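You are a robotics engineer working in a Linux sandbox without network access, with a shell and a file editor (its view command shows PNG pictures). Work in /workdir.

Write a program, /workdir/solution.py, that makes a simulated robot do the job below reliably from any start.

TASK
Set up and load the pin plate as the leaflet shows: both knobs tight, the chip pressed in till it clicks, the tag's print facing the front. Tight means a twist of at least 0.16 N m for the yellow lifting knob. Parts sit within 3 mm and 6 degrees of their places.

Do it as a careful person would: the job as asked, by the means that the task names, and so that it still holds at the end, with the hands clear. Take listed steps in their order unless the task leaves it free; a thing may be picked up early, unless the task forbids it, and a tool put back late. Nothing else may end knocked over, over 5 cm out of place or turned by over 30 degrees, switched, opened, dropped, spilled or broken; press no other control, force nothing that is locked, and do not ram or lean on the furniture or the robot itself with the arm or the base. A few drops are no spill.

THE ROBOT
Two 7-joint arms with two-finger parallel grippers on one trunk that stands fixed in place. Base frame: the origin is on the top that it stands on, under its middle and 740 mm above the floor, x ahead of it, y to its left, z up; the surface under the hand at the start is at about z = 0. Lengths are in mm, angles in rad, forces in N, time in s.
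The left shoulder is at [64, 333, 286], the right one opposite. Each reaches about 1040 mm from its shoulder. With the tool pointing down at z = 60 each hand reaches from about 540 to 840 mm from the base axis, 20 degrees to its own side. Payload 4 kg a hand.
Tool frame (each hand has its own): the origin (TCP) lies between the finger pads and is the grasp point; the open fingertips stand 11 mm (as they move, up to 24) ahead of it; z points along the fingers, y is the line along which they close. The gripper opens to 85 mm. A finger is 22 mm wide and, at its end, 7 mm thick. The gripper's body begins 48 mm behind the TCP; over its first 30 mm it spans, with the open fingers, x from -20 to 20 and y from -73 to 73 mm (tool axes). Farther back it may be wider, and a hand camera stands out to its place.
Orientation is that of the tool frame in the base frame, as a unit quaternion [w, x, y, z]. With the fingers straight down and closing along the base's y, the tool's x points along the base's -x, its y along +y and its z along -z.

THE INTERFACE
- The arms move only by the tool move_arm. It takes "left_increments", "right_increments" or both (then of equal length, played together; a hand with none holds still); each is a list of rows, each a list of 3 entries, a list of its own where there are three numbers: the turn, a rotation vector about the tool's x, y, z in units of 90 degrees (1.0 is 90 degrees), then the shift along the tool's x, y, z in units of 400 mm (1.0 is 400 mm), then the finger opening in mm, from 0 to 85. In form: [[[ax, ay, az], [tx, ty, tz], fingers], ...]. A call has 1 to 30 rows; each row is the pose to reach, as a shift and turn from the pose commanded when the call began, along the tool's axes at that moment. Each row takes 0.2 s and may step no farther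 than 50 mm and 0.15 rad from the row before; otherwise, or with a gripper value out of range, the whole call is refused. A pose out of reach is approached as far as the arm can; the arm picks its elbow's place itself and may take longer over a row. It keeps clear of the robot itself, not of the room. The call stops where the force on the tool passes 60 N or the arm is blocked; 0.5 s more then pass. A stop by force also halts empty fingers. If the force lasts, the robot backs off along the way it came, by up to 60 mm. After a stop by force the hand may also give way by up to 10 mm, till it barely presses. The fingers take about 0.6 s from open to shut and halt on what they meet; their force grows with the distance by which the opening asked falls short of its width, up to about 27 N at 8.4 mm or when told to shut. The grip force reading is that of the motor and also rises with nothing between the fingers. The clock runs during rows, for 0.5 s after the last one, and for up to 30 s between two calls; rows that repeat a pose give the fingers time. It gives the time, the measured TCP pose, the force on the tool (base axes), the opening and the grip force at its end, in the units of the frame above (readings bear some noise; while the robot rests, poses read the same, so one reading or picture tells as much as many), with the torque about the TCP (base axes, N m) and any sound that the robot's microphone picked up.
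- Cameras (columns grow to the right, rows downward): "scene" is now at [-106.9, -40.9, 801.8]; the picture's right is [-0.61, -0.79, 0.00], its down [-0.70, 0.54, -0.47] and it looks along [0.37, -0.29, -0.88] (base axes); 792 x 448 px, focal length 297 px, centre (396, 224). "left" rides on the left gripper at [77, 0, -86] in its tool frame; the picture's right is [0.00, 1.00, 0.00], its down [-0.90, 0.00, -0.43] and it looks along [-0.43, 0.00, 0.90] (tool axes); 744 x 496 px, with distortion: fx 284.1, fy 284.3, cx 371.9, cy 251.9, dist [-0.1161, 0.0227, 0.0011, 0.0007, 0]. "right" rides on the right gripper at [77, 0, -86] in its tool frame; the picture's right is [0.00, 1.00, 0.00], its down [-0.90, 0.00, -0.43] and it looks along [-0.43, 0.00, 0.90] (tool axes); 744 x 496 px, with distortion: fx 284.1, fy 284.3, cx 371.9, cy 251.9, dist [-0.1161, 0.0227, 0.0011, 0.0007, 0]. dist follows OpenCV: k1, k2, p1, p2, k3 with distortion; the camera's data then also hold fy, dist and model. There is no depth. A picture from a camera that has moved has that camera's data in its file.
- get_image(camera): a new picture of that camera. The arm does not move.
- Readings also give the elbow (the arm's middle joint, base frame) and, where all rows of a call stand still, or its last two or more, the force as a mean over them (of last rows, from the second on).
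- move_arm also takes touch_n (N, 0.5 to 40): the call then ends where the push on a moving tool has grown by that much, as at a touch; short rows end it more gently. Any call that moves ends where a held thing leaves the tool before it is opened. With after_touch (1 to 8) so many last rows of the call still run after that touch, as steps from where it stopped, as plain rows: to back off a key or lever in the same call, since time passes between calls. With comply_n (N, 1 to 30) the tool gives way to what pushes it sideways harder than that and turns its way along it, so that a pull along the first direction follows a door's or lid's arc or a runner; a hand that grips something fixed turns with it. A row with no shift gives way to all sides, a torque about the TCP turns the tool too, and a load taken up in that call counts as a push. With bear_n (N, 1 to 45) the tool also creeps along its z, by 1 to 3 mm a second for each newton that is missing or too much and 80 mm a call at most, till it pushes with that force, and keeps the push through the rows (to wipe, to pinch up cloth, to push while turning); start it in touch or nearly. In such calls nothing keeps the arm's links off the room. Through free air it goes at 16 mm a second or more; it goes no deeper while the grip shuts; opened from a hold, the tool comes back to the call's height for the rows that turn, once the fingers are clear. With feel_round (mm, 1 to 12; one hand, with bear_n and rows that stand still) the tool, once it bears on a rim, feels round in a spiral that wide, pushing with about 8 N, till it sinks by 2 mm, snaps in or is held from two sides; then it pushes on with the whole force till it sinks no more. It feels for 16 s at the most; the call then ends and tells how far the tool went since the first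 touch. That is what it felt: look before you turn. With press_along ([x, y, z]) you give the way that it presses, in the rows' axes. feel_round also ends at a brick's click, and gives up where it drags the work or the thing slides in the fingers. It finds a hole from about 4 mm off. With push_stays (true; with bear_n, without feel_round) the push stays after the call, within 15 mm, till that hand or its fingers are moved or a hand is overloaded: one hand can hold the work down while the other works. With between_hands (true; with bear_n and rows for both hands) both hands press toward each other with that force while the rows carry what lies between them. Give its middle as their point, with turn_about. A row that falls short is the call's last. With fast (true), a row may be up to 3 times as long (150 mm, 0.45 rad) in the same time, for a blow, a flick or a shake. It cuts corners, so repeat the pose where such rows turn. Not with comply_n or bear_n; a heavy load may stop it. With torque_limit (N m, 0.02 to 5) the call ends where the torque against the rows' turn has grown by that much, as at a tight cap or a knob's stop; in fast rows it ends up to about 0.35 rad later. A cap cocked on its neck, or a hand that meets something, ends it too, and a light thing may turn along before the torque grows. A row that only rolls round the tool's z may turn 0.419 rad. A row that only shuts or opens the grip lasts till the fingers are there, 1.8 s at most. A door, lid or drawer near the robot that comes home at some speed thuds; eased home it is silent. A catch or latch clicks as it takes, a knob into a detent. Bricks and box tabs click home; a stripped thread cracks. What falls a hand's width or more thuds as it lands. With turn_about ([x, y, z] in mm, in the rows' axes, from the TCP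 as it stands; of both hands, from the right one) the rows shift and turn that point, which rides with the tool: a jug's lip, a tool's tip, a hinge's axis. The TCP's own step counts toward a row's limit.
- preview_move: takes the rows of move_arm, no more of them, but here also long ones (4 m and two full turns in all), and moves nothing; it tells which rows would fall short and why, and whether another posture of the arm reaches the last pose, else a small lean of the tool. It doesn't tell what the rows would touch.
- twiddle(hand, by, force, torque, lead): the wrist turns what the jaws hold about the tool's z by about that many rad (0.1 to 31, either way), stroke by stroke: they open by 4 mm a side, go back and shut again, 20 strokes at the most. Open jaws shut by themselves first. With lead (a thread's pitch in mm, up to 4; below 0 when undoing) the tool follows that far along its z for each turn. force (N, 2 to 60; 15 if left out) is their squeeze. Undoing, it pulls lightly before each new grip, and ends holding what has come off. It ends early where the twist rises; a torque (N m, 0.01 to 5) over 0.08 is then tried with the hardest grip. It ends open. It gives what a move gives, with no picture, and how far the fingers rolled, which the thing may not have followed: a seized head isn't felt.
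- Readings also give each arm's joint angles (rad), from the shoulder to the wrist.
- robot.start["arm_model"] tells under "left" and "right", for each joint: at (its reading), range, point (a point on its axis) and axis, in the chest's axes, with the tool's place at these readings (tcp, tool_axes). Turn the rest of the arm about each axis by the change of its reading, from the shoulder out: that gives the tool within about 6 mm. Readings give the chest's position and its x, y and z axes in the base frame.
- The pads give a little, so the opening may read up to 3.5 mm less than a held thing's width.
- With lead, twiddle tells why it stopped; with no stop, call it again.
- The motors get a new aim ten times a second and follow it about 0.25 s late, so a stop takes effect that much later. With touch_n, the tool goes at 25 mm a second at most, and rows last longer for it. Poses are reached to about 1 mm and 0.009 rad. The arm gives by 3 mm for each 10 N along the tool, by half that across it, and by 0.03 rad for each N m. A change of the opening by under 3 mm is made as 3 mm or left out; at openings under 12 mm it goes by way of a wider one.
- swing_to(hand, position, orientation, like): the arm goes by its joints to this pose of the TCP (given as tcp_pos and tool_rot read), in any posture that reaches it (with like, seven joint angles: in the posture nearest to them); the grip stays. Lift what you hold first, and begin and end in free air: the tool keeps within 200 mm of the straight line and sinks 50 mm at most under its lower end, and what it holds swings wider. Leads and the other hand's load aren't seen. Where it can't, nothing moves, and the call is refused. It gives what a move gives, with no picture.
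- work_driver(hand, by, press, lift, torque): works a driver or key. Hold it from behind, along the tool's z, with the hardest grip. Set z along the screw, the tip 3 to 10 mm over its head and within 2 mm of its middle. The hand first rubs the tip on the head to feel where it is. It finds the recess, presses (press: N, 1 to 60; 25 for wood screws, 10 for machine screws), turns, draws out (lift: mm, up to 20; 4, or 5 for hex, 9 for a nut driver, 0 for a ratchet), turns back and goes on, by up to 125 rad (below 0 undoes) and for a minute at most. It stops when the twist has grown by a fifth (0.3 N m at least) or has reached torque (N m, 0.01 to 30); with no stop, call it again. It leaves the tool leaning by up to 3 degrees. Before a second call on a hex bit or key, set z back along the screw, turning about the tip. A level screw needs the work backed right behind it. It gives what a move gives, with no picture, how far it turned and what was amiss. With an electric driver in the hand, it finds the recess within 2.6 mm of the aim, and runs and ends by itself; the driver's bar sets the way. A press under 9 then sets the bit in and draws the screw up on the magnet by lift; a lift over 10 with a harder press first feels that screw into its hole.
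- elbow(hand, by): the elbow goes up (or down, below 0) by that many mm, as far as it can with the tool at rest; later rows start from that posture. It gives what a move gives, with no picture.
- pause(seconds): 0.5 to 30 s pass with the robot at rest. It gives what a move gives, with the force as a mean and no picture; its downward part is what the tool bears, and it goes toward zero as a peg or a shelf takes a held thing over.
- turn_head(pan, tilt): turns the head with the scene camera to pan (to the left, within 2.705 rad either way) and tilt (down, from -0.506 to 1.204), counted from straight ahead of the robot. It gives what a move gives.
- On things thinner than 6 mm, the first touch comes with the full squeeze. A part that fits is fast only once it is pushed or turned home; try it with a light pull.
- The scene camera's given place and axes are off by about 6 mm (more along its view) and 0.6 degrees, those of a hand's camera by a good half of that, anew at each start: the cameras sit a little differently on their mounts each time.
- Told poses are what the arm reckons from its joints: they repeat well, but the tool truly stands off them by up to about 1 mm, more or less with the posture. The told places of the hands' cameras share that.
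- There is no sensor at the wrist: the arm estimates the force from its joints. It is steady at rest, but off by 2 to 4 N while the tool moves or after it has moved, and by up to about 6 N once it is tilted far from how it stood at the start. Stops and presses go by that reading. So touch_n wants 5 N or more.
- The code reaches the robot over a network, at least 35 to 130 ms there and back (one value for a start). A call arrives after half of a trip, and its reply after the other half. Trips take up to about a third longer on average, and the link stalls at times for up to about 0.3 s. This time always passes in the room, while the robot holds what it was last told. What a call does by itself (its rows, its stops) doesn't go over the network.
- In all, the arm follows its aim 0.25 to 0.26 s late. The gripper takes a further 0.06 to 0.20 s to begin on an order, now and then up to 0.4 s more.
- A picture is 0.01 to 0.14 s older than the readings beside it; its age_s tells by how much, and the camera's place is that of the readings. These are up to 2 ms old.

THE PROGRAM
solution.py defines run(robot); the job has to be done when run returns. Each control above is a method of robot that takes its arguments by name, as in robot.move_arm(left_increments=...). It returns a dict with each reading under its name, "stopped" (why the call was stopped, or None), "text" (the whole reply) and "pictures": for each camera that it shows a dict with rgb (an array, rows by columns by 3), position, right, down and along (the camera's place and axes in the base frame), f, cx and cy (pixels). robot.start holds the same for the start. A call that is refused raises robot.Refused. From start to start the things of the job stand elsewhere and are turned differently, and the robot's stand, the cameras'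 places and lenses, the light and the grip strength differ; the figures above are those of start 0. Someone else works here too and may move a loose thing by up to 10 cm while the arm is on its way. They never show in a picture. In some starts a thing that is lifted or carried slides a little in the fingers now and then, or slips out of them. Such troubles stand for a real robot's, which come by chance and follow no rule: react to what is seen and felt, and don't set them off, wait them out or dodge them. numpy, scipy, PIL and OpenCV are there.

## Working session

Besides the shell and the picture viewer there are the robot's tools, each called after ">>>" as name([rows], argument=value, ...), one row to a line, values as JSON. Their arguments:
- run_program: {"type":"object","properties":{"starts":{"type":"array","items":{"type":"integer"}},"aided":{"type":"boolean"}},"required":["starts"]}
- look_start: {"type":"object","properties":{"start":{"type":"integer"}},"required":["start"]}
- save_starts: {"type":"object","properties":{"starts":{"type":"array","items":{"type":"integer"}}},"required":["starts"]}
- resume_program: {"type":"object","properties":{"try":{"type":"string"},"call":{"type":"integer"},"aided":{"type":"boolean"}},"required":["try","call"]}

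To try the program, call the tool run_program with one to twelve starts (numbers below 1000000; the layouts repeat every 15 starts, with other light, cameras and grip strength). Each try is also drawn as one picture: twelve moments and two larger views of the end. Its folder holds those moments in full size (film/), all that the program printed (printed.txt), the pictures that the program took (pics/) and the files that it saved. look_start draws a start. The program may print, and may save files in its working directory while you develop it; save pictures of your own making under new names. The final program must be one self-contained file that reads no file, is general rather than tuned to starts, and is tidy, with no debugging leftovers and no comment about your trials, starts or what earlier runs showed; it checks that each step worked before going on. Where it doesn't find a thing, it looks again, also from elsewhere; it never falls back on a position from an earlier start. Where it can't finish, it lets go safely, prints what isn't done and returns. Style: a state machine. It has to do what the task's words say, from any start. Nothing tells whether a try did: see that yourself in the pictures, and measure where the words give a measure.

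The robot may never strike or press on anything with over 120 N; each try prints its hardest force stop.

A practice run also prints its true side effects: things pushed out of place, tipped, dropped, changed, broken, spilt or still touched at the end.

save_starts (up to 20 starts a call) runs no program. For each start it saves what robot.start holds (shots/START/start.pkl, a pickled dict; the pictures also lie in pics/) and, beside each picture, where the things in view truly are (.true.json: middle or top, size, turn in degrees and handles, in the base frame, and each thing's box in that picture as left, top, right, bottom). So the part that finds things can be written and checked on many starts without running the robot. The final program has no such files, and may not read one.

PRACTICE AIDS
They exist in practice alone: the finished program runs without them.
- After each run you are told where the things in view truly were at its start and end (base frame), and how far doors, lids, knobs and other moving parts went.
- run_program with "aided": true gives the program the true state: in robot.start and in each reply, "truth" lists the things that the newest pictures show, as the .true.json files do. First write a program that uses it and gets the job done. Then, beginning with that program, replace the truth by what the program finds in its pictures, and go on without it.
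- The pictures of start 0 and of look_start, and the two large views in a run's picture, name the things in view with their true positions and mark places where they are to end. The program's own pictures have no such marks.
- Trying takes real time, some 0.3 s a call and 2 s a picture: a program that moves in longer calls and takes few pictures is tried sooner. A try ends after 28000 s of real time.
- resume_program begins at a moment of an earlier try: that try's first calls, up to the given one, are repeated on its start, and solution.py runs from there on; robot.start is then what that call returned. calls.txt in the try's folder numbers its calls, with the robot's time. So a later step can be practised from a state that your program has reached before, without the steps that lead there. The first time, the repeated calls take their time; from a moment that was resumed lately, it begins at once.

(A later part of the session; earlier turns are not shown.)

```bash
cd /workdir; cat src/44_parts.py src/46_bench.py
```

```text
# ----------------------------------------- finding parts by their outlines

# How well an outline has to agree for a part to have stayed where it was put, to be seen, and to be certain.
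STAYED, SEEN, CERTAIN = 0.21, 0.33, 0.42
COLOURS = {
    PIN: lambda red, blue, light: light < -0.55,
    TAG: lambda red, blue, light: (red < -0.28) & (blue < 0.18),
    CHIP: lambda red, blue, light: (blue > 0.47) & (light > -0.9),
    KNOB: lambda red, blue, light: (blue < -0.3) & (blue < -0.5 - 1.8 * red),
    BRASS: lambda red, blue, light: (blue < -0.2) & (blue > -0.65 - 1.8 * red),
    ALUMINIUM: lambda red, blue, light: (red < -0.1) & (blue > 0.15) & (blue < 0.45) & (light > -0.6),
}


def in_sight(points, eye, parts, margin):
    """Whether the line from each point to `eye` misses all the parts by a margin."""
    line = points + np.multiply.outer(np.arange(0, 140, 5), unit(eye - points))
    hidden = np.zeros(points.shape[:-1], bool)
    for part in parts:
        hidden |= part.contains(line, margin).any(0)
    return ~hidden


def outline(part, eye, plate):
    """The ends (n, 2, 3) of short pieces of the part's edges, as far as they are in sight from `eye`."""
    kind = part.kind
    if kind is TAG:
        corners = np.array(list(itertools.product((-kind.radius, kind.radius), (-TAG_WIDTH / 2, TAG_WIDTH / 2), (0, kind.length))))
        lines = [(a, b) for a, b in itertools.combinations(corners, 2) if (a != b).sum() == 1]
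        chains = []
    else:
        x, y, _ = (eye - part.foot) @ part.frame
        aside = np.arccos(min(kind.radius / max(np.hypot(x, y), 1e-6), 1))
        lines = [(r * out + z * UP, next_r * out + next_z * UP)
                 for out in level(np.arctan2(y, x) + vec(-aside, aside))
                 for (z, r), (next_z, next_r) in zip(kind.profile, kind.profile[1:]) if next_z > z]
        chains = [r * level(np.linspace(0, 2 * np.pi, 25)) + z * UP for z, r in kind.profile]
    chains += [np.linspace(a, b, int(norm(b - a) / 3) + 2) for a, b in lines]
    ends = part.foot + np.concatenate([np.stack([chain[:-1], chain[1:]], 1) for chain in chains]) @ part.frame.T
    middles = ends.mean(1)
    sight = middles + unit(eye - middles) * vec(1.5, 3, 5, 8, 12, 18, 25, 35)[:, None, None]
    return ends[~part.contains(sight, -0.35).any(0) & (middles[:, 2] > plate.floor(middles) - 2)]


def blanked(view, parts, plate):
    """A copy of the view in which these parts are blanked out."""
    cover = np.zeros_like(view.free)
    for part in parts:
        pixels = view.project(outline(part, view.origin, plate)).reshape(-1, 2)
        if len(pixels) and unit(part.middle - view.origin) @ view.axes[:, 2] > 0.4:
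            cv2.fillConvexPoly(cover, cv2.convexHull(pixels.round().astype(np.int32)), 1)
    rest = copy.copy(view)
    rest.free = view.free * (1 - cv2.dilate(cover, np.ones((5, 5), np.uint8)))
    rest.edges, rest.tints = view.edges * rest.free[..., None], view.tints
    return rest


def agreement(part, views, plate, motions=np.zeros((1, 6))):
    """How well (up to 1) the part's outline lies on edges in the views,
    after each small motion: a shift, and a turn about its middle."""
    total, weight = np.zeros(len(motions)), 30.0
    for view in views:
        u, v = view.project(part.middle)
        if not (0 < u < view.free.shape[1] and 0 < v < view.free.shape[0]):
            continue
        ends = outline(part, view.origin, plate)
        if not len(ends):
            continue
        middles = ends.mean(1)
        pixels = view.project(middles)
        du, dv = (view.project(ends[:, 1]) - view.project(ends[:, 0])).T
        length = np.hypot(du, dv) + 1e-6
        flows = [*np.eye(3), *(np.cross(axis, middles - part.middle) for axis in np.eye(3))]
        slopes = np.stack([view.project(middles + 0.01 * flow) - pixels for flow in flows]) / 0.01
        edges = cv2.remap(view.edges, (pixels + np.tensordot(motions, slopes, 1)).astype(np.float32), None, cv2.INTER_LINEAR)
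        total += edges[..., 0] @ ((dv ** 2 - du ** 2) / length) - edges[..., 1] @ (2 * du * dv / length)
        weight += length @ view.sample(middles[None])[1][0]
    return total / weight


def fit(part, views, plate, shifts, spin=np.zeros(3), passes=2):
    """Moves a part till its outline suits the views best: either way along each of the
    vectors `shifts`, and by the turn `spin`. Gives the part, and its agreement."""
    ways = np.array([(*shift, 0, 0, 0) for shift in shifts] + [(0, 0, 0, *spin)], float)
    step = min(1.3 * norm(view.origin - part.middle) / view.focal[0] for view in views)
    for last in np.arange(passes) == 1:
        counts = np.ceil((norm(ways[:, :3]) + norm(ways[:, 3:]) * part.kind.length / 2) / step).astype(int)
        shares = itertools.product(*(np.arange(-count, count + 1) / max(count, 1) for count in counts))
        motions = np.array(list(shares)) @ ways
        scores = agreement(part, views, plate, motions)
        weights = np.maximum(scores - scores.max() + 0.08 * last + 1e-9, 0)
        part = part.moved(*np.average(motions, 0, weights).reshape(2, 3))
        ways, step = 2.5 * ways / np.maximum(counts, 2.5)[:, None], step / 2.5
    return part, scores.max()


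def fit_resting(part, views, plate, reach, passes=2):
    """Fits a part that may slide and turn on the top that it rests on."""
    round_from_above = part.kind is not TAG and part.on_end and not part.leaning
    return fit(part, views, plate, reach * np.eye(3)[:2], UP * (0.0 if round_from_above else 0.13), passes)


def fit_free(part, views, plate, spreads=(6, 6, 4, 3, 2, 1.5, 1, 0.5)):
    """Fits a part that may be askew in any way, by random motions of these sizes in turn."""
    kind, random = part.kind, np.random.default_rng(0)
    for spread in spreads:
        motions = random.normal(0, spread, (1000, 6)) * random.uniform(0, 1, (1000, 1)) * np.repeat((1, 2 / kind.length), 3)
        scores = agreement(part, views, plate, motions)
        part = part.moved(*motions[scores.argmax()].reshape(2, 3))
    if kind is TAG:
        return part, scores.max()
    x, y, z = -part.axis if len(kind.profile) == 2 and part.axis[2] < 0 else part.axis
    tilt = np.arctan2(np.hypot(x, y), z)
    square = np.round(tilt / (np.pi / 2)) * np.pi / 2
    frame = about(2, np.arctan2(y, x)) @ about(1, square if abs(tilt - square) < 4 / kind.length else tilt)
    return centred(kind, part.middle, frame), scores.max()


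def above_floor(part, plate):
    return part.middle[2] > plate.floor(part.middle) + part.kind.radius - 2.5


def second_look(part, score, views, plate):
    """The part as it was fitted or, where that suits the views clearly better, askew."""
    if score > 0.5:
        return part
    askew, better = fit_free(part, views, plate)
    plausible = norm(askew.middle - part.middle) < 0.35 * part.kind.length and above_floor(askew, plate)
    return askew if askew.tilt > 0.18 and plausible and better > max(score + 0.1, CERTAIN) else part


def resting(kind, lying):
    """The ways that a part can rest on a flat top: the height of its middle, and its frames."""
    ends = (0.0, np.pi) if len(kind.profile) > 2 else (0.0,)
    headings = np.arange(0, np.pi, np.pi / 12) if lying or kind is TAG else (0.0,)
    frames = [about(2, heading) @ about(1, end - lying * np.pi / 2) for heading in headings for end in ends]
    return kind.radius if lying else kind.length / 2, frames


def share(views, points, colour, doubt=0.0):
    """Of the views that show each point, and `doubt` more, the share in which it has a colour."""
    votes, count = 0.0, doubt
    for view in views:
        tints, shown = view.sample(points, view.tints)
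        votes, count = votes + shown * colour(*np.moveaxis(tints, -1, 0)), count + shown
    return (votes / np.maximum(count, 2)).astype(np.float32)


def seeds(kind, height, views, plate, bench):
    """Places where the middle of such a part may be at this height over the floor, the likeliest first."""
    points = bench.points + (plate.floor(bench.points) + height)[..., None] * UP
    votes = share(views, points + max(height - 5, 0) * UP, COLOURS[kind])
    core = cv2.blur(votes, (max(int(kind.radius / MAP_STEP), 2),) * 2)
    rank = core + cv2.GaussianBlur(votes, (0, 0), 6 / MAP_STEP) - 0.5 * cv2.GaussianBlur(votes, (0, 0), 30 / MAP_STEP)
    rank[(core < 0.55) | ~bench.open] = 0
    while rank.max() > 0:
        i, j = np.unravel_index(rank.argmax(), rank.shape)
        cv2.circle(rank, (int(j), int(i)), int(13 / MAP_STEP), 0, -1)
        yield points[i, j]


def overlap(a, b):
    return a.contains(b.balls()[:, :3], 0.5 * b.kind.radius).any()


def best_pose(kind, spot, views, plate, postures):
    """The resting pose near a spot that suits the views best, and its agreement."""
    finds = []
    for height, frames in (resting(kind, lying) for lying in postures):
        middle = vec(*spot[:2], plate.floor(spot) + height)
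        finds += [fit(centred(kind, middle, frame), views, plate, 9 * np.eye(3)[:2], passes=1)
                  for frame in frames]
    return max(finds, key=lambda find: find[1])


def search(kind, count, views, plate, bench, known):
    """Up to `count` parts of a kind that rest on the bench, the plate or a rack, besides those known."""
    views, finds = [blanked(view, known, plate) for view in views], []
    for lying, most in ((False, 400), (True, 100)):
        for seed in itertools.islice(seeds(kind, resting(kind, lying)[0], views, plate, bench), most):
            certain = [part for part, score in finds if score > CERTAIN]
            if len(certain) >= count:
                break
            if any(part.contains(seed, 4) for part in known + certain):
                continue
            part, score = best_pose(kind, seed, views, plate, [lying])
            if score > 0.75 * SEEN and not any(overlap(other, part) for other in known + certain):
                finds.append(fit_resting(best_pose(kind, part.middle, views, plate, [False, True])[0], views, plate, 2))
    parts = []
    for part, score in sorted(finds, key=lambda find: -find[1]):
        if score > SEEN and len(parts) < count and not any(overlap(other, part) for other in known + parts):
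            parts.append(second_look(part, score, views, plate))
    return parts


def blobs(kind, views, plate, bench):
    """Places at any height where the views agree on a lump of the kind's colour, the likeliest first."""
    steps = vec(5, MAP_STEP, MAP_STEP)
    points = bench.points + np.arange(3, 100, steps[0])[:, None, None, None] * UP
    votes = np.stack([share(views, layer, COLOURS[kind], 3) ** 3 for layer in points])
    votes *= bench.open & (points[..., 2] > plate.floor(bench.points))
    size = max(0.7 * kind.radius, 4)
    rank = gaussian_filter(votes, size / steps, mode="constant") - 2 * gaussian_filter(votes, 3 * size / steps, mode="constant")
    tops = (rank == maximum_filter(rank, 7)) & (rank > 0.02)
    return points[tops][np.argsort(-rank[tops])]


def search_askew(kind, views, plate, bench, known):
    """A part that leans on something or lies on top of other parts: a list of one, or of none."""
    views, finds = [blanked(view, known, plate) for view in views], []
    for spot in blobs(kind, views, plate, bench)[:6]:
        near = sorted(views, key=lambda view: norm(view.origin - spot))[:8]
        rough = [fit_free(centred(kind, spot, frame), near, plate, (8, 6, 4)) for frame in Rotation.random(60, 0).as_matrix()]
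        fine = [fit_free(part, views, plate) for part, _ in sorted(rough, key=lambda find: -find[1])[:4]]
        finds += [(part, score) for part, score in fine
                  if score > SEEN and above_floor(part, plate) and not any(overlap(other, part) for other in known)]
        if any(score > CERTAIN for _, score in finds):
            break
    return [part for part, _ in sorted(finds, key=lambda find: -find[1])[:1]]


def lettering(tag, views):
    """How plainly the tag's front shows a line of white print under its head; 0 if that face is out of sight."""
    y, z = np.meshgrid(np.arange(-15, 15.5), vec(29.5, 35, 38, 43.5))
    points = tag.foot + np.stack([np.full_like(y, TAG.radius), y, z], -1) @ tag.frame.T
    contrasts = []
    for view in views:
        tints, shown = view.sample(points, view.tints)
        green = COLOURS[TAG](*np.moveaxis(tints, -1, 0))
        if unit(view.origin - tag.middle) @ tag.frame[:, 0] > 0.2 and shown.all() and green[[0, -1]].mean() > 0.6:
            contrasts.append((tints[..., 0] + tints[..., 2]).mean(-1) @ vec(-0.5, 0.5, 0.5, -0.5))
    return np.mean(contrasts) if contrasts else 0.0


def read_tag(tag, views):
    """The tag with its frame set by its print, as far as the views show that."""
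    turns = [about(2, a) @ about(0, b) for a in (0, np.pi) for b in np.arange(4) * np.pi / 2]
    variants = [tag.moved(np.zeros(3), tag.frame @ turn_of(t)) for t in turns]
    scores = [lettering(variant, views) for variant in variants]
    if max(scores) > max(scores[0], 0.03) + 0.05:
        return variants[np.argmax(scores)]
    return variants[4] if tag.frame[2, 0] > 0.9 and scores[0] < 0.05 else tag


# ------------------------------------------------ the bench and the leaflet

MAP_STEP = 2.0
LEAFLET_LEAN, LEAFLET_LENGTH = np.radians(27), 320.0


def wooden(red, blue, light):
    return (np.abs(red) < 0.09) & (np.abs(blue) < 0.14) & (light > -0.8)


def leaflet_box(edge, yaw, half_width):
    """The leaflet as a box that leans back from the middle of its lower edge."""
    axes = about(2, yaw) @ about(1, -LEAFLET_LEAN)
    return edge + axes @ vec(-70, 0, LEAFLET_LENGTH / 2), (70, half_width, LEAFLET_LENGTH / 2), axes


class Bench:
    """A map of the bench top: where a part may be, where it is bare, and where the leaflet stands."""

    def __init__(self, views, plate, columns):
        self.points = grid(*WORK_AREA, MAP_STEP, plate.origin[2])
        wood = share(views, self.points, wooden)
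        top = np.zeros(wood.shape, np.uint8)
        solid = cv2.erode((wood > 0.4).astype(np.uint8), np.ones((3, 3), np.uint8))
        cv2.fillConvexPoly(top, cv2.convexHull(cv2.findNonZero(solid)), 1)
        self.open = top > 0
        for column in columns:
            self.open &= norm(self.points[..., :2] - column[:2]) > 48
        self.leaflet = self._find_leaflet(wood > 0.15)
        if self.leaflet:
            edge, yaw, half_width = self.leaflet
            local = (self.points - edge) @ about(2, yaw)
            self.open &= (local[..., 0] > 0) | (np.abs(local[..., 1]) > half_width)
        bare = np.pad((wood > 0.4) & self.open, 1).astype(np.uint8)
        self.room = MAP_STEP * cv2.distanceTransform(cv2.medianBlur(bare, 5) * np.pad(top, 1), cv2.DIST_L2, 5)[1:-1, 1:-1]

    def _find_leaflet(self, wood):
        """The longest straight border with wood before it and none behind: its middle, yaw and half length."""
        middle = self.points[0, wood.shape[1] // 2]
        best = 200.0, None
        for yaw in np.radians(np.arange(-20, 20.5, 0.5)):
            strip = middle + grid((0, -600), (220, 600), MAP_STEP, 0.0) @ about(2, yaw).T
            cells = np.moveaxis((strip[..., :2] - WORK_AREA[0]) / MAP_STEP, -1, 0)
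            seen = map_coordinates(wood.astype(np.float32), cells, order=1, cval=1.0)
            border = (seen[4:] - seen[:-4]) * (cells[0, :-4] > 0)
            row = border.sum(-1).argmax()
            if MAP_STEP * border[row].sum() > best[0]:
                runs, _ = label(cv2.blur(seen[max(row - 3, 0)][None], (5, 1))[0] < 0.5)
                along = strip[row + 2, runs == np.bincount(runs, border[row] * (runs > 0)).argmax()]
                best = MAP_STEP * border[row].sum(), (along.mean(0), yaw, norm(along[-1] - along[0]) / 2 + 8)
        return best[1]

    def bare_spots(self, parts):
        """Roomy places, well apart, to set a part down on."""
        room = self.room.copy()
        for part in parts:
            room = np.minimum(room, norm(self.points[..., :2] - part.middle[:2]) - part.kind.length / 2).astype(np.float32)
        spots = []
        while room.max() > 38:
            i, j = np.unravel_index(room.argmax(), room.shape)
            cv2.circle(room, (int(j), int(i)), int(70 / MAP_STEP), 0, -1)
            spots.append(self.points[i, j])
        return spots
```

```bash
cd /workdir; cat src/50_cell.py
```

```text
# ------------------------------------------- the robot, and what it knows

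CAMERA = vec(77, 0, -86)
# A camera's place, and the tool's heading and lean in degrees.
PARKING = {"right": ((120, -770, 420), 270, 0), "left": ((330, 400, 420), 180, 0)}
LOOKOUTS = {
    "right": (((80, -660, 400), 180, 5), ((50, -570, 380), 250, 0), ((340, -400, 330), 350, 0),
              ((350, -230, 330), 20, -10), ((330, -480, 250), 300, -10), ((290, -700, 390), 330, 0)),
    "left": (((130, -110, 380), 180, 5), ((230, -280, 300), 230, 20), ((310, -60, 390), 330, 5)),
}
LEANS = np.radians(np.arange(-180, 180, 11.25))
TIP_LEANS = np.radians(np.arange(-20, 21, 5))
STROKE = np.pi


@dataclass
class Station:
    """A tool pose at a part or its place, and the posture that is `rise` above it."""
    cost: float
    hand: Hand
    pos: np.ndarray
    axes: np.ndarray
    rise: float
    above: np.ndarray

    def cost_from(self, q):
        return self.cost + travel_cost(q, self.above)

    def resembles(self, other):
        return self.hand is other.hand and norm(self.pos - other.pos) < 25 and np.trace(self.axes.T @ other.axes) > 2.85


@dataclass
class Transfer:
    """One hand's way to take a part to a goal in one grip."""
    cost: float
    part: Part
    goal: Goal
    grasp: Grasp
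    opening: float
    pick: Station
    place: Station
    setbacks: int = 0

    @property
    def gripped(self):
        return max(self.grasp.width - 4, 1) < self.pick.hand.opening < self.grasp.width + 2.5


@dataclass
class Drag:
    """A way to drag a part along, with the shut fingertips on top of it."""
    part: Part
    station: Station
    shift: np.ndarray


class Cell:
    """The two arms, and the room as last seen."""

    def __init__(self, robot):
        self.readings = dict(robot.start)
        self.hands = {side: Hand(robot, self.readings, side) for side in SIDES}
        self.mounts = {side: np.zeros(6) for side in SIDES}
        self.plate, self.bench = None, None
        self.parts, self.shunned, self.holds = [], [], {}
        self.random = np.random.default_rng(0)
        self.parking = {side: self.viewpoint(hand, *PARKING[side], alone=True) for side, hand in self.hands.items()}

    def partner(self, hand):
        return self.hands[SIDES[1 - SIDES.index(hand.side)]]

    @property
    def travel_height(self):
        return max([60.0] + [part.span[1] for part in self.parts]) + 18

    def planner(self, hand, without=None, other=None):
        """A planner for one arm, with the other arm in the posture `other`."""
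        columns, fixtures, things = Obstacles(), Obstacles(), Obstacles()
        for shoulder in (each.arm.shoulder for each in self.hands.values()):
            columns.capsule(shoulder * (1, 1, 0), shoulder, COLUMN_RADIUS)
        fixtures.box((70, 0, -50), (360, 1000, 50), np.eye(3))
        # The robot's mast and head, the wall, and the neighbouring job.
        things.post((0, 0), 52, 85)
        things.box((15, 0, 95), (68, 35, 22), np.eye(3))
        things.capsule((0, 0, 100), (-150, 0, 740), 35)
        things.capsule((-130, 0, 790), (-130, 0, 790), 110)
        things.box((-390, 0, 500), (100, 1500, 1000), np.eye(3))
        things.box((70, 600, 0), (360, 600 - WORK_AREA[1][1], 150), np.eye(3))
        # Until the leaflet is found, the whole back of the bench is kept clear for it.
        things.box(*leaflet_box(*(self.bench and self.bench.leaflet or (vec(30, -400, 0), 0.0, 500))))
        if self.plate:
            blocks = [((0, 0), PLATE_HALF, PLATE_TOP), ((0, 0), (10, 182), 8)]
            blocks += [(stud, (4, 4), STUD_TOP) for stud in STUDS]
            blocks += [(rack, half, top) for rack in RACKS for half, top in ((RACK_HALF, RACK_TOP), ((9, 52), 8))]
            for middle, half, top in blocks:
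                fixtures.box(self.plate.at(middle, 0), (*half, top), about(2, self.plate.yaw))
        for part in self.parts:
            if part is not without:
                part.block(things)
        if other is not None:
            for capsule in self.partner(hand).capsules(other):
                things.capsule(*capsule)
        return Planner(hand.arm, columns, fixtures, things, self.travel_height)

    # ---- going places

    def go(self, hand, q, balls, load=None):
        planner = self.planner(hand, load, self.partner(hand).joints)
        path = load and planner.path(hand.joints, q, balls, True) or planner.path(hand.joints, q, balls, False)
        if not path:
            raise Setback(f"the {hand.side} arm has no clear way")
        for posture in path:
            hand.swing(posture)

    def viewpoint(self, hand, camera, heading, lean, alone=False):
        """A posture that has the hand's camera at a place, or None."""
        axes = tool_axes(np.radians(heading + vec(-10, 0, 10)), np.radians(np.full(3, lean)))
        planner = self.planner(hand, other=None if alone else self.partner(hand).joints)
        cost, _, q = planner.postures(vec(*camera) - axes @ CAMERA, axes, hand_balls(85))
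        return q[np.argmin(cost + travel_cost(q, hand.joints))] if len(cost) else None

    def park(self, hand):
        q = self.parking[hand.side]
        if norm(hand.arm.forward(q)[0][7] - hand.pos) > 10:
            self.go(hand, q, hand_balls(hand.opening))

    def arrive(self, station, opening):
        """Brings an empty hand over a station, with the other arm out of the way."""
        if not station:
            raise Setback("neither hand can get there")
        hand = station.hand
        self.park(self.partner(hand))
        hand.grip(opening)
        self.go(hand, station.above, hand_balls(opening))

    # ---- looking

    def picture(self, hand):
        """A view with its camera where the arm reckons it, so that what it shows is right for that arm."""
        return View(hand.call("get_image", camera=hand.side)["pictures"][hand.side], hand, self.mounts[hand.side])

    def anchor(self, view):
        """Places a view's camera by those of the plate's holes that no part hides."""
        holes = self.plate.at(PLATE_HOLES[:, :2], PLATE_HOLES[:, 2])
        view.holes = spot_holes(view, self.plate, PLATE_HOLES[in_sight(holes, view.origin, self.parts, 7)], 3.0)
        settle(view, self.plate, self.mounts[view.side])
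        return view

    def bias(self, hand, point):
        """How far the arm's own reckoning of a point on the plate is off, as its camera shows."""
        view = self.picture(hand)
        origin, axes = view.origin, view.axes
        self.anchor(view)
        return origin + axes @ view.axes.T @ (point - view.origin) - point

    def look_around(self, stray, focus):
        """Views of the whole work area, from places up to `stray` away
        from the usual lookouts, and from close around `focus` if it is given."""
        views = []
        for side, first in zip(SIDES, (0, 45)):
            hand = self.hands[side]
            self.park(self.partner(hand))
            hand.grip(85)
            headings = range(first, 360, 90) if focus is not None else ()
            close = [(vec(*focus[:2], 220) + 85 * level(np.radians(heading)), heading, 0) for heading in headings]
            for camera, heading, lean in [*LOOKOUTS[side], *close]:
                away = stray * self.random.uniform(-1, 1, (6, 4)) * np.linspace(1, 0, 6)[:, None]
                options = (self.viewpoint(hand, camera + off[:3] * (1, 1, 0.4), heading + 0.6 * off[3], lean) for off in away)
                q = next((q for q in options if q is not None), None)
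                if q is not None:
                    self.go(hand, q, hand_balls(85))
                    views.append(self.picture(hand))
        if not self.plate:
            self._find_plate(views)
        for view in views:
            view.correct(self.mounts[view.side])
            self.anchor(view)
        self.bench = Bench(views, self.plate, [np.zeros(3), self.hands["right"].arm.root])
        return views

    def _find_plate(self, views):
        matches = [(match_plate(view), len(view.holes[0])) for view in views]
        plate, holes = max(matches, key=lambda match: match[1], default=(None, 0))
        if not holes:
            raise Setback("the plate is not in sight")
        plate, mounts = calibrate(views, plate, self.mounts)
        for view in views:
            view.correct(mounts[view.side])
            view.holes = spot_holes(view, plate, PLATE_HOLES, 3.0)
        if min(sum(len(view.holes[0]) for view in views if view.side == side) for side in SIDES) < 30:
            raise Setback("too few of the plate's holes are in sight")
        self.plate, self.mounts = calibrate(views, plate, mounts)

    # ---- planning the work

    def stations(self, hand, part, pos, axes, balls, rise, roll=0.0):
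        """The ways to have a hand at any of these poses at a part, with the other arm parked.
        Those that resemble one which has failed cost more."""
        planner = self.planner(hand, part, self.parking[self.partner(hand).side])
        stations = [Station(cost, hand, pos[pose], axes[pose], rise, q)
                    for cost, pose, q in zip(*planner.postures(pos, axes, balls, rise, roll))]
        for station in stations:
            station.cost += 3 * sum(station.resembles(other) for other in self.shunned)
        return stations

    def tip_station(self, part, point, width, opening, leans=(0.0,), roll=0.0):
        """The easiest way to bring either hand's fingertips, as they stand at `width`, down to a point at a part, or None."""
        options = []
        for hand, lean in itertools.product(self.hands.values(), leans):
            axes = tool_axes(HEADINGS, np.full(len(HEADINGS), lean))
            pos = point - axes @ vec(-PAD_HALF_WIDTH * np.sign(lean), 0, fingertip(width))
            for station in self.stations(hand, part, pos, axes, hand_balls(opening), self.travel_height + 4 - point[2], roll):
                options.append((station.cost_from(hand.joints) + 4 * abs(lean), station))
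        return min(options, key=lambda option: option[0], default=(0, None))[1]

    def holding(self, hand, without, grasp, opening, spot, roll=0.0):
        """The stations at which a hand would hold a part at a spot. They are kept in `holds` till the room changes."""
        key = hand, without, opening, roll, *np.r_[grasp.part.foot, grasp.part.frame.flat, spot.foot, spot.frame.flat].round(2)
        if key not in self.holds:
            balls = np.r_[hand_balls(opening), hand_balls(grasp.width)]
            lowest = (spot.balls()[:, 2] - spot.balls()[:, 3]).min()
            self.holds[key] = self.stations(hand, without, *grasp.poses(spot), balls, self.travel_height + 2 - lowest, roll)
        return self.holds[key]

    def grasps(self, part, goal, cramped):
        """The holds that suit a part both where it is and at a goal."""
        stands = (part, self.plate.floor(part.middle)), (goal.entry if goal.screwed else goal.place, goal.ground)
        if part.leaning and part.kind is not TAG and goal.depth > 5:
            return []
        # A tag that stands is taken by its faces, one that lies by its edges.
        headings = (0.0,) if part.kind is not TAG else vec(0, np.pi) + np.pi / 2 * (not part.lying)
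        frames = [tool_axes(heading, lean).T for lean in ([0.0] if goal.screwed else LEANS) for heading in headings]
        if cramped and not part.on_end:
            frames += [tool_axes(0.0, lean).T @ about(0, end) for lean in LEANS for end in (-np.pi / 2, np.pi / 2)]
        return [grasp for frame in frames for grasp in make_grasps(part.kind, frame, stands, cramped)]

    def plan(self, parts, goal, cramped=False):
        """The easiest transfer of any of these parts to a goal in one grip, or None."""
        offers = []
        for part in parts:
            for grasp, play in itertools.product(self.grasps(part, goal, cramped), (12, 6, 4) if cramped else (12, 6)):
                leans = vec(*(grasp.poses(spot)[1][0, 2, 0] for spot in (part, goal.entry)))
                handicap = 0.6 * np.abs(leans).sum() + 1.5 * max(-leans[0], 0) + 0.15 * grasp.shy + 0.15 * (12 - play)
                offers += [(handicap, part, grasp, grasp.width + play, hand) for hand in self.hands.values()]
        best, least = None, np.inf
        for handicap, part, grasp, opening, hand in sorted(offers, key=lambda offer: offer[0]):
            if handicap + 0.5 > least:
                break
            if len(parts) == 1 and not self.holding(hand, part, grasp, opening, part):
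                continue
            in_the_way = part if norm(part.middle - goal.place.middle) < 100 else None
            places = self.holding(hand, in_the_way, grasp, opening, goal.entry, goal.screwed * STROKE / 2)
            hopeful = places and handicap + 0.5 + min(place.cost for place in places) < least
            picks = hopeful and self.holding(hand, part, grasp, opening, part)
            if not picks:
                continue
            costs = (np.array([pick.cost_from(hand.joints) for pick in picks])[:, None] + [place.cost for place in places] + handicap
                     + travel_cost(np.array([pick.above for pick in picks])[:, None], np.array([place.above for place in places])))
            if costs.min() < least:
                i, j = np.unravel_index(costs.argmin(), costs.shape)
                best, least = Transfer(costs.min(), part, goal, grasp, opening, picks[i], places[j]), costs.min()
        return best

    def halts(self, part, upright):
        """Free places where a part can be left, upright or on its side: in a rack, or on the bench, well in reach."""
        kind, root = part.kind, self.hands["right"].arm.root
        others = [other for other in self.parts if other is not part]
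        for rack in rack_places(self.plate):
            if rack.place.kind is kind and not any(overlap(rack.place, other) for other in others):
                if upright:
                    yield rack
                elif kind is TAG:
                    yield from (Goal(0, rack.place.moved(UP, side * rack.place.frame[:, 0]), rack.ground) for side in (-np.pi / 2, np.pi / 2))
        if upright and kind is TAG:
            return
        tipped = about(1, -np.copysign(np.pi / 2, part.frame[2, 0]))
        frames, height = ([np.eye(3)], kind.length / 2) if upright else (about(2, np.arange(4) * np.pi / 2) @ tipped, kind.radius)
        spots = sorted(self.bench.bare_spots(others), key=lambda spot: abs(norm(spot - root) - 330) + 0.6 * abs(spot[0] - 260))
        for spot, frame in itertools.product(spots[:6], frames):
            yield Goal(0, centred(kind, spot + height * UP, frame), spot[2])

    @contextmanager
    def supposing(self, part, *instead):
        """Lets plans be made as if the part were elsewhere, or gone."""
        kept = self.parts, self.holds
        self.parts, self.holds = [other for other in self.parts if other is not part] + list(instead), {}
        try:
            yield
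        finally:
            self.parts, self.holds = kept

    def relay(self, part, goal):
        """The first of up to three transfers that bring a part to a goal, or None."""
        def leads_on(halt, goals):
            with self.supposing(part, halt.place):
                return any(self.plan([halt.place], onward) for onward in goals)

        stands = list(itertools.islice((halt for halt in self.halts(part, True) if leads_on(halt, [goal])), 4))
        sides = list(self.halts(part, False)) if stands else []
        for cramped, halt in itertools.product((False, True), stands + sides):
            first = self.plan([part], halt, cramped)
            if first and (halt in stands or leads_on(halt, [goal, *stands])):
                return first
        return None

    def drag(self, part):
        """The drag that leaves a lying part with the most room around it, or None."""
        station = part.lying and self.tip_station(part, vec(*part.middle[:2], part.span[1]), 0, 0, TIP_LEANS)
        if not station:
            return None
        planner, floor = self.planner(station.hand, part), self.plate.floor(part.middle)
        cloud = grid(part.middle - 56, part.middle + 56, 2.0, part.middle[2]).reshape(-1, 3)
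        sunk = cloud * (1, 1, 0) + (floor + min(part.kind.radius, 5)) * UP
        body, around = sunk[part.contains(cloud, -1.0)], sunk[part.contains(cloud, 18)]
        shares = np.linspace(0, 1, 13)[:, None]
        best, least = None, planner.solid(around).mean() - 0.01
        for length, way in itertools.product((14, 28, 42, 56, 80), level(HEADINGS)):
            # A round part rolls, and so follows only half of what the fingers do across it.
            shift = length * way
            across = (shift - part.axis * (part.axis @ shift)) * (1, 1, 0) * (part.kind is not TAG)
            moved, end = shift - across / 2, part.middle + shift
            inside = (end > CARRY_SPACE[0]).all() and (end < CARRY_SPACE[1]).all() and self.plate.floor(end) == floor
            crowd = planner.solid(around + moved).mean() + 0.0003 * length
            if norm(across) < 15 and inside and crowd < least:
                touching = planner.solid(body + (shares * moved)[:, None]).sum(-1)
                if touching.max() <= touching[0] and planner.fits(station.pos + shares * shift, station.axes, hand_balls(0)).all():
                    best, least = Drag(part, station, shift), crowd
        return best

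    def make_room(self, part, goal, movable):
        """A transfer that takes away one of the `movable` parts which keeps the fingers from this one, or None."""
        near = sorted(movable, key=lambda other: norm(other.middle - part.middle) - other.kind.radius)
        for other in [other for other in near if other is not part and norm(other.middle - part.middle) < 90][:4]:
            with self.supposing(other):
                helps = self.relay(part, goal)
            for halt in self.halts(other, True) if helps else ():
                transfer = norm(halt.place.middle - part.middle) > 100 and self.plan([other], halt)
                if transfer:
                    return transfer
        return None
```

```bash
cd /workdir; cat src/60_job.py
```

```text
# ------------------------------------------------------- the state machine

MOST_SETBACKS, MOST_MOVES, MOST_DRAGS = 20, 70, 8
PITCH = 1.25
# Well over the 0.16 N m asked for, as the wrist's torque reading is rough.
TIGHT = 0.33
CHIP_PUSH = 25.0


class Job:
    """Each state is a method that returns the next state; a Setback leads to `recover`."""

    def __init__(self, robot):
        self.cell = Cell(robot)
        self.goals, self.stuck = [], []
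        self.goal = self.move = self.station = self.focus = None
        self.held = False
        self.setbacks = self.fruitless = self.moves = self.drags = self.checked_step = 0

    def run(self):
        state = self.survey
        while state:
            try:
                state = state()
            except (Setback, ArithmeticError, LookupError, ValueError, cv2.error) as setback:
                print(f"{state.__name__}: {setback}")
                self.setbacks += 1
                self.fruitless += 1
                state = self.recover if self.setbacks <= MOST_SETBACKS + 2 else None
        self.report()

    def report(self):
        for goal in self.goals:
            if not goal.done:
                x, y = self.cell.plate.local(goal.place.foot)
                print(f"Not done: the {goal.place.kind.name} at ({x:.0f}, {y:.0f}) on the plate.")
        if not self.goals:
            print("Nothing is done: the plate was not found.")
        elif all(goal.done for goal in self.goals):
            print("The pin plate is set up and loaded.")

    # ---- taking stock

    def survey(self):
        """Looks at everything afresh; after setbacks in a row, from other places."""
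        cell = self.cell
        views = cell.look_around(60.0 * (self.fruitless > 1), self.focus)
        if not self.goals:
            root = cell.hands["right"].arm.root
            self.goals = sorted(leaflet_goals(cell.plate), key=lambda goal: (goal.step, norm(goal.place.foot - root)))
        loose, cell.parts, self.stuck = self.loose(), [], []
        for part in loose:
            found, score = fit_resting(part, views, cell.plate, 2)
            if score > CERTAIN and not part.upright:
                cell.parts.append(found)
        placed = [goal.place for goal in self.goals if goal.part]
        for goal in self.goals:
            others = [place for place in placed if place is not goal.place]
            self._review(goal, [view for view in views if in_sight(goal.place.head, view.origin, others, 3)] or views)
        for rack in rack_places(cell.plate):
            score = fit_resting(rack.place, views, cell.plate, 1.5)[1]
            if score > SEEN and not self._taken(rack.place):
                self._note([second_look(rack.place, score, views, cell.plate)], views)
        for kind in KINDS:
            if self._missing(kind) > 0:
                self._note(search(kind, self._missing(kind), views, cell.plate, cell.bench, cell.parts), views)
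        for kind in KINDS:
            if self._missing(kind) > 0 and self.fruitless:
                self._note(search_askew(kind, views, cell.plate, cell.bench, cell.parts), views)
        self.checked_step = min((goal.step for goal in self.goals if not goal.done), default=None)
        return self.choose if self.checked_step else self.leave

    def loose(self):
        return [part for part in self.cell.parts if not any(goal.part is part for goal in self.goals)]

    def _missing(self, kind):
        return sum(goal.place.kind is kind for goal in self.goals) - sum(part.kind is kind for part in self.cell.parts)

    def _note(self, parts, views):
        self.cell.parts += [read_tag(part, views) if part.kind is TAG else part for part in parts]

    def _taken(self, place):
        return any(part.kind is place.kind and overlap(place, part) for part in self.cell.parts)

    def _sighting(self, goal, views):
        """The part at a goal, anywhere from proud of it to home, and its agreement."""
        shifts = np.diag([1.2, 1.2, goal.proud / 2])
        return fit(goal.place.moved(goal.proud / 2 * UP), views, self.cell.plate, shifts)

    def _review(self, goal, views):
        """Notes whether the views show the goal filled."""
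        part, score = self._sighting(goal, views)
        coloured = share(views, part.head[None, None] - 3 * UP, COLOURS[part.kind]).max() > 0.4
        goal.part = None
        if (score > STAYED if goal.done else score > SEEN and coloured) and not self._taken(goal.place):
            self._note([second_look(part, score, views, self.cell.plate)], views)
            part = self.cell.parts[-1]
            if not part.leaning and norm(turn_of(part.frame.T @ goal.place.frame)) < 0.5:
                goal.part = part
        goal.done = goal.part is not None and (goal.done or not goal.proud)

    def choose(self):
        """Takes up a goal of the earliest step that is not done, once a survey has confirmed the steps before."""
        self.station = None
        waiting = [goal for goal in self.goals if not goal.done]
        if not waiting or waiting[0].step > self.checked_step:
            return self.survey
        self.moves += 1
        if self.moves > MOST_MOVES:
            return self.leave
        waiting = [goal for goal in waiting if goal.step == waiting[0].step]
        for goal in waiting:
            if goal.part:
                self.goal = goal
                return self.press if goal.place.kind is CHIP else self.tighten
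        self.cell.holds = {}
        self.move = next(filter(None, self._moves(waiting)), None)
        if not self.move:
            raise Setback(f"no {waiting[0].place.kind.name} is in sight and in reach")
        return self.fetch if isinstance(self.move, Transfer) else self.drag

    def _moves(self, waiting):
        """Tries to plan transfers and drags, the most wanted first. Parts that do not stand upright
        need the most room, so they lead. One that nothing helps has to wait for the next survey."""
        cell = self.cell
        movable = [part for part in cell.parts if not any(goal.part is part and goal.proud for goal in self.goals)]
        easiest = {goal.place.kind: goal for goal in self.goals if not goal.done}
        for upright in (False, True):
            parts = [part for part in self.loose() if part.upright == upright and part.kind in easiest and part not in self.stuck]
            parts = [part for part in parts if not upright or easiest[part.kind] in waiting]
            yield from (cell.plan([part for part in parts if part.kind is goal.place.kind], goal) for goal in waiting)
            yield from (cell.relay(part, easiest[part.kind]) for part in parts)
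            yield from (cell.drag(part) for part in parts if self.drags < MOST_DRAGS)
            yield from (cell.make_room(part, easiest[part.kind], movable) for part in parts)
            self.stuck += parts

    # ---- moving a part

    def fetch(self):
        """Closes in on the part with two looks, and grips it."""
        cell, transfer = self.cell, self.move
        self.station, hand, part = transfer.pick, transfer.pick.hand, transfer.part
        cell.arrive(transfer.pick, transfer.opening)
        views = [cell.picture(hand)]
        pos, axes = self._sight_part(views, 7)
        tips = carry(hand_balls(transfer.opening), pos, axes)[:, 2].min() - 4
        hover = max((part.balls()[:, 2] + part.balls()[:, 3]).max() + 3 - tips, 15)
        hand.move(pos + hover * UP, axes)
        views.append(cell.picture(hand))
        pos, axes = self._sight_part(views, 3)
        hand.move(pos + hover * UP, axes)
        if hand.touch(pos, force=10) and hand.pos[2] > pos[2] + 2:
            raise Setback(f"the fingers met something at the {part.kind.name}")
        hand.grip(0)
        self._check_grip()
        self.held = True
        for goal in self.goals:
            if goal.part is part:
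                goal.part, goal.done = None, False
        return self.lift

    def _sight_part(self, views, reach):
        """Finds the part again near where it was, and gives the tool pose that grips it."""
        transfer, plate = self.move, self.cell.plate
        others, middles = [other for other in self.cell.parts if other is not transfer.part], transfer.part.balls()[:, :3]
        views = [blanked(view, [other for other in others if not in_sight(middles, view.origin, [other], 2).all()], plate)
                 for view in views]
        part, _ = fit_resting(transfer.part, views, plate, reach)
        if fit_resting(part, views[-1:], plate, 1)[1] < 0.9 * SEEN:
            raise Setback(f"the {part.kind.name} is not where it was")
        transfer.part.put(part)
        pos, axes = transfer.grasp.poses(part)
        nearest = np.einsum("nij,ij->n", axes, transfer.pick.axes).argmax()
        return pos[nearest], axes[nearest]

    def _check_grip(self):
        if not self.move.gripped:
            raise Setback(f"the jaws do not hold the {self.move.part.kind.name} as they should")

    def lift(self):
        hand = self.move.pick.hand
        pos = hand.aim[0]
        hand.move(pos + 16 * UP, step=6)
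        hand.move(pos + self.move.pick.rise * UP)
        self._check_grip()
        return self.carry

    def carry(self):
        transfer = self.move
        self.station, hand = transfer.place, transfer.place.hand
        self.cell.go(hand, transfer.place.above, np.r_[hand_balls(hand.opening), transfer.grasp.part.balls()], transfer.part)
        self._check_grip()
        return self.seat

    def seat(self):
        """Lowers the part till it bears, and feels for the hole if it stands on the rim."""
        transfer = self.move
        hand, goal = transfer.place.hand, transfer.goal
        aim = transfer.place.pos + self.cell.bias(hand, goal.place.middle) * (goal.step > 0)
        hand.heard = ""
        hand.move(aim + transfer.place.rise * UP, transfer.place.axes)
        hand.touch(aim - 8 * UP)
        self._check_grip()
        if goal.screwed:
            return self.thread
        if goal.proud:
            hand.push(CHIP_PUSH)
        elif goal.depth > 5 and not self._is_in(hand, aim, goal):
            hand.bear_down(12, 2, feel_round=4)
            if not self._is_in(hand, aim, goal):
                raise Setback(f"the {goal.place.kind.name} does not go in")
        return self.release

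    @staticmethod
    def _is_in(hand, aim, goal):
        """Whether the part has entered its hole. A hand that stays high may stand on
        the rim, or the part has slid down in the jaws: then the hole holds it from the sides."""
        aside = 3 * hand.axes[:, 1]
        return hand.pos[2] - aim[2] < 0.5 * goal.depth or hand.follows(3 * UP, 3 * UP - aside, 3 * UP + aside) < 3.8

    def thread(self):
        """Starts the knob on its stud, and tries it with a light pull."""
        hand = self.move.place.hand
        for sink in (1.5, 4.0):
            hand.roll(STROKE / 2, sink)
            if hand.follows(5 * UP) < 2:
                return self.release
            hand.roll(-STROKE / 2)
        raise Setback("the knob has not caught its thread")

    def release(self):
        """Lets go, and checks from above that the part stayed where it was put."""
        cell, transfer = self.cell, self.move
        hand, goal, part = transfer.place.hand, transfer.goal, transfer.part
        hand.grip(transfer.opening)
        self.held = False
        home = not goal.proud or part.kind is CHIP and "snap" in hand.heard
        part.put(goal.place if home else goal.entry)
        self._rise(hand, transfer.place)
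        view = cell.anchor(cell.picture(hand))
        if goal.step:
            found, score = self._sighting(goal, [view])
        else:
            found, score = fit_resting(part, [view], cell.plate, 12)
            part.put(found)
        if score < STAYED:
            raise Setback(f"the {part.kind.name} did not stay where it was put")
        if goal.step:
            goal.part, goal.done = part, home
            self.fruitless, self.focus = 0, None
        return self.choose

    @staticmethod
    def _rise(hand, station):
        hand.move(hand.aim[0] + 20 * UP, step=10)
        hand.move(station.pos + station.rise * UP)

    def drag(self):
        """Drags a part that the jaws cannot get around into the open."""
        cell, drag = self.cell, self.move
        self.station, hand = drag.station, drag.station.hand
        self.drags += 1
        cell.arrive(drag.station, 0)
        aim = drag.station.pos + cell.bias(hand, drag.part.middle)
        hand.move(aim + drag.station.rise * UP, drag.station.axes)
        if not hand.touch(vec(*aim[:2], aim[2] - drag.part.span[1] + drag.part.middle[2]), force=6):
            raise Setback(f"the {drag.part.kind.name} is not where it was")
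        hand.move(hand.aim[0] - 2 * UP)
        hand.move(hand.aim[0] + drag.shift, step=4)
        self.focus, self.station = hand.pos, None
        self._rise(hand, drag.station)
        return self.survey

    # ---- making parts fast

    def press(self):
        """Presses the chip with the shut fingertips till it clicks. One that sinks
        to the pocket's floor without a click is upside down."""
        cell, goal = self.cell, self.goal
        self.station = station = cell.tip_station(goal.part, goal.place.head, 0, 0, TIP_LEANS)
        cell.arrive(station, 0)
        hand = station.hand
        aim = station.pos + cell.bias(hand, goal.place.head)
        hand.heard = ""
        hand.move(aim + station.rise * UP, station.axes)
        if not hand.touch(aim - 4 * UP, force=6):
            raise Setback("the chip is not in its pocket")
        hand.push(CHIP_PUSH)
        home = hand.pos[2] < aim[2] + 2.5
        self._rise(hand, station)
        if "snap" in hand.heard:
            goal.part.put(goal.place)
            goal.done = True
        else:
            goal.part.put(goal.place.moved(np.zeros(3), vec(0, np.pi, 0)) if home else goal.entry)
            goal.part = None
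        return self.choose

    def tighten(self):
        """Runs the knob down stroke by stroke with a light grip, till it resists a firm one."""
        cell, goal = self.cell, self.goal
        opening = 2 * KNOB.radius + 12
        neck = vec(*goal.place.foot[:2], goal.ground + 3)
        self.station = station = cell.tip_station(goal.part, neck, 2 * KNOB.radius, opening, roll=STROKE)
        cell.arrive(station, opening)
        hand = station.hand
        aim = station.pos + cell.bias(hand, goal.place.head)
        hand.move(aim + station.rise * UP, station.axes)
        if hand.touch(aim, force=10):
            raise Setback("the fingers met something at the knob")
        stroke = next((angle for angle in STROKE * vec(1, 0.75, 0.5, 0.25) if hand.can_roll(angle)), None)
        if stroke is None:
            raise Setback("the wrist cannot turn the knob")
        start, frame = hand.aim
        for count in range(int(2 * np.pi * (goal.proud / PITCH + 4) / stroke)):
            if self._resists(hand):
                goal.part.put(goal.place)
                goal.done = True
                break
            hand.grip(2 * KNOB.radius - 3)
            rest = stroke - turn_of(frame.T @ hand.aim[1])[2]
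            hand.roll(rest, sink=PITCH * rest / (2 * np.pi))
            hand.grip(opening)
            # Each stroke starts at another part of the knob's lobes.
            hand.roll((count + 1) % 3 * np.pi / 12 - stroke, sink=hand.aim[0][2] - start[2])
        hand.grip(opening)
        self._rise(hand, station)
        if not goal.done:
            raise Setback("the knob does not get tight")
        return self.choose

    @staticmethod
    def _resists(hand):
        """Grips hard and turns by small steps: True if the twist is over TIGHT for two of them, or far over it."""
        hand.grip(0)
        if abs(hand.opening - 2 * KNOB.radius) > 4:
            raise Setback("the jaws do not hold the knob")
        slack, twists = hand.twist, []
        for _ in range(5):
            hand.roll(0.02)
            twists.append(hand.twist - slack)
            if twists[-1] > 1.5 * TIGHT:
                return True
            if len(twists) > 1 and not TIGHT / 2 < min(twists[-2:]) < TIGHT:
                break
        return min(twists[-2:]) >= TIGHT

    # ---- when something has gone wrong, and at the end

    def recover(self):
        """Finds another way to set down what is still held. Else it lets go, and gets both hands up."""
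        cell = self.cell
        if self.station:
            cell.shunned.append(self.station)
            self.focus, self.station = self.station.hand.pos, None
        if self.held:
            hand, self.held = self.move.pick.hand, False
            hand.grip(0)
            if hand.opening > 1 and self.setbacks <= MOST_SETBACKS and self._reroute():
                self.held = True
                return self.carry
            if hand.opening > 1:
                hand.touch(hand.aim[0] - min(hand.pos[2], 110) * UP)
        for hand in cell.hands.values():
            if hand.asked < max(hand.opening - 1, 1):
                hand.grip(hand.opening + 8)
            self._get_up(hand, hand_balls(hand.opening))
        return self.survey if self.setbacks <= MOST_SETBACKS and self.fruitless < 8 else self.leave

    def _get_up(self, hand, balls):
        lowest = (carry(balls, hand.pos, hand.axes)[:, 2] - balls[:, 3]).min()
        if lowest < self.cell.travel_height:
            hand.move(hand.aim[0] + (self.cell.travel_height + 4 - lowest) * UP, step=10)

    def _reroute(self):
        """Gives the held part another way to its goal if this is its first setback, or else to a halt."""
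        cell, transfer = self.cell, self.move
        hand, part, grasp = transfer.pick.hand, transfer.part, transfer.grasp
        transfer.setbacks += 1
        if transfer.setbacks > 4:
            return False
        goals = [transfer.goal] if transfer.setbacks == 1 and transfer.gripped else []
        goals += sorted([*cell.halts(part, True), *cell.halts(part, False)], key=lambda halt: halt.ground)
        cell.holds = {}
        transfer.opening += max(hand.opening - grasp.width, 0)
        grasp.width = hand.opening
        for goal in goals:
            places = cell.holding(hand, part, grasp, transfer.opening, goal.entry, goal.screwed * STROKE / 2)
            if places:
                self._get_up(hand, np.r_[hand_balls(hand.opening), grasp.part.balls()])
                transfer.goal, transfer.place = goal, min(places, key=lambda place: place.cost_from(hand.joints))
                return True
        return False

    def leave(self):
        for hand in self.cell.hands.values():
            self.cell.park(hand)
        return None


def run(robot):
    Job(robot).run()
```

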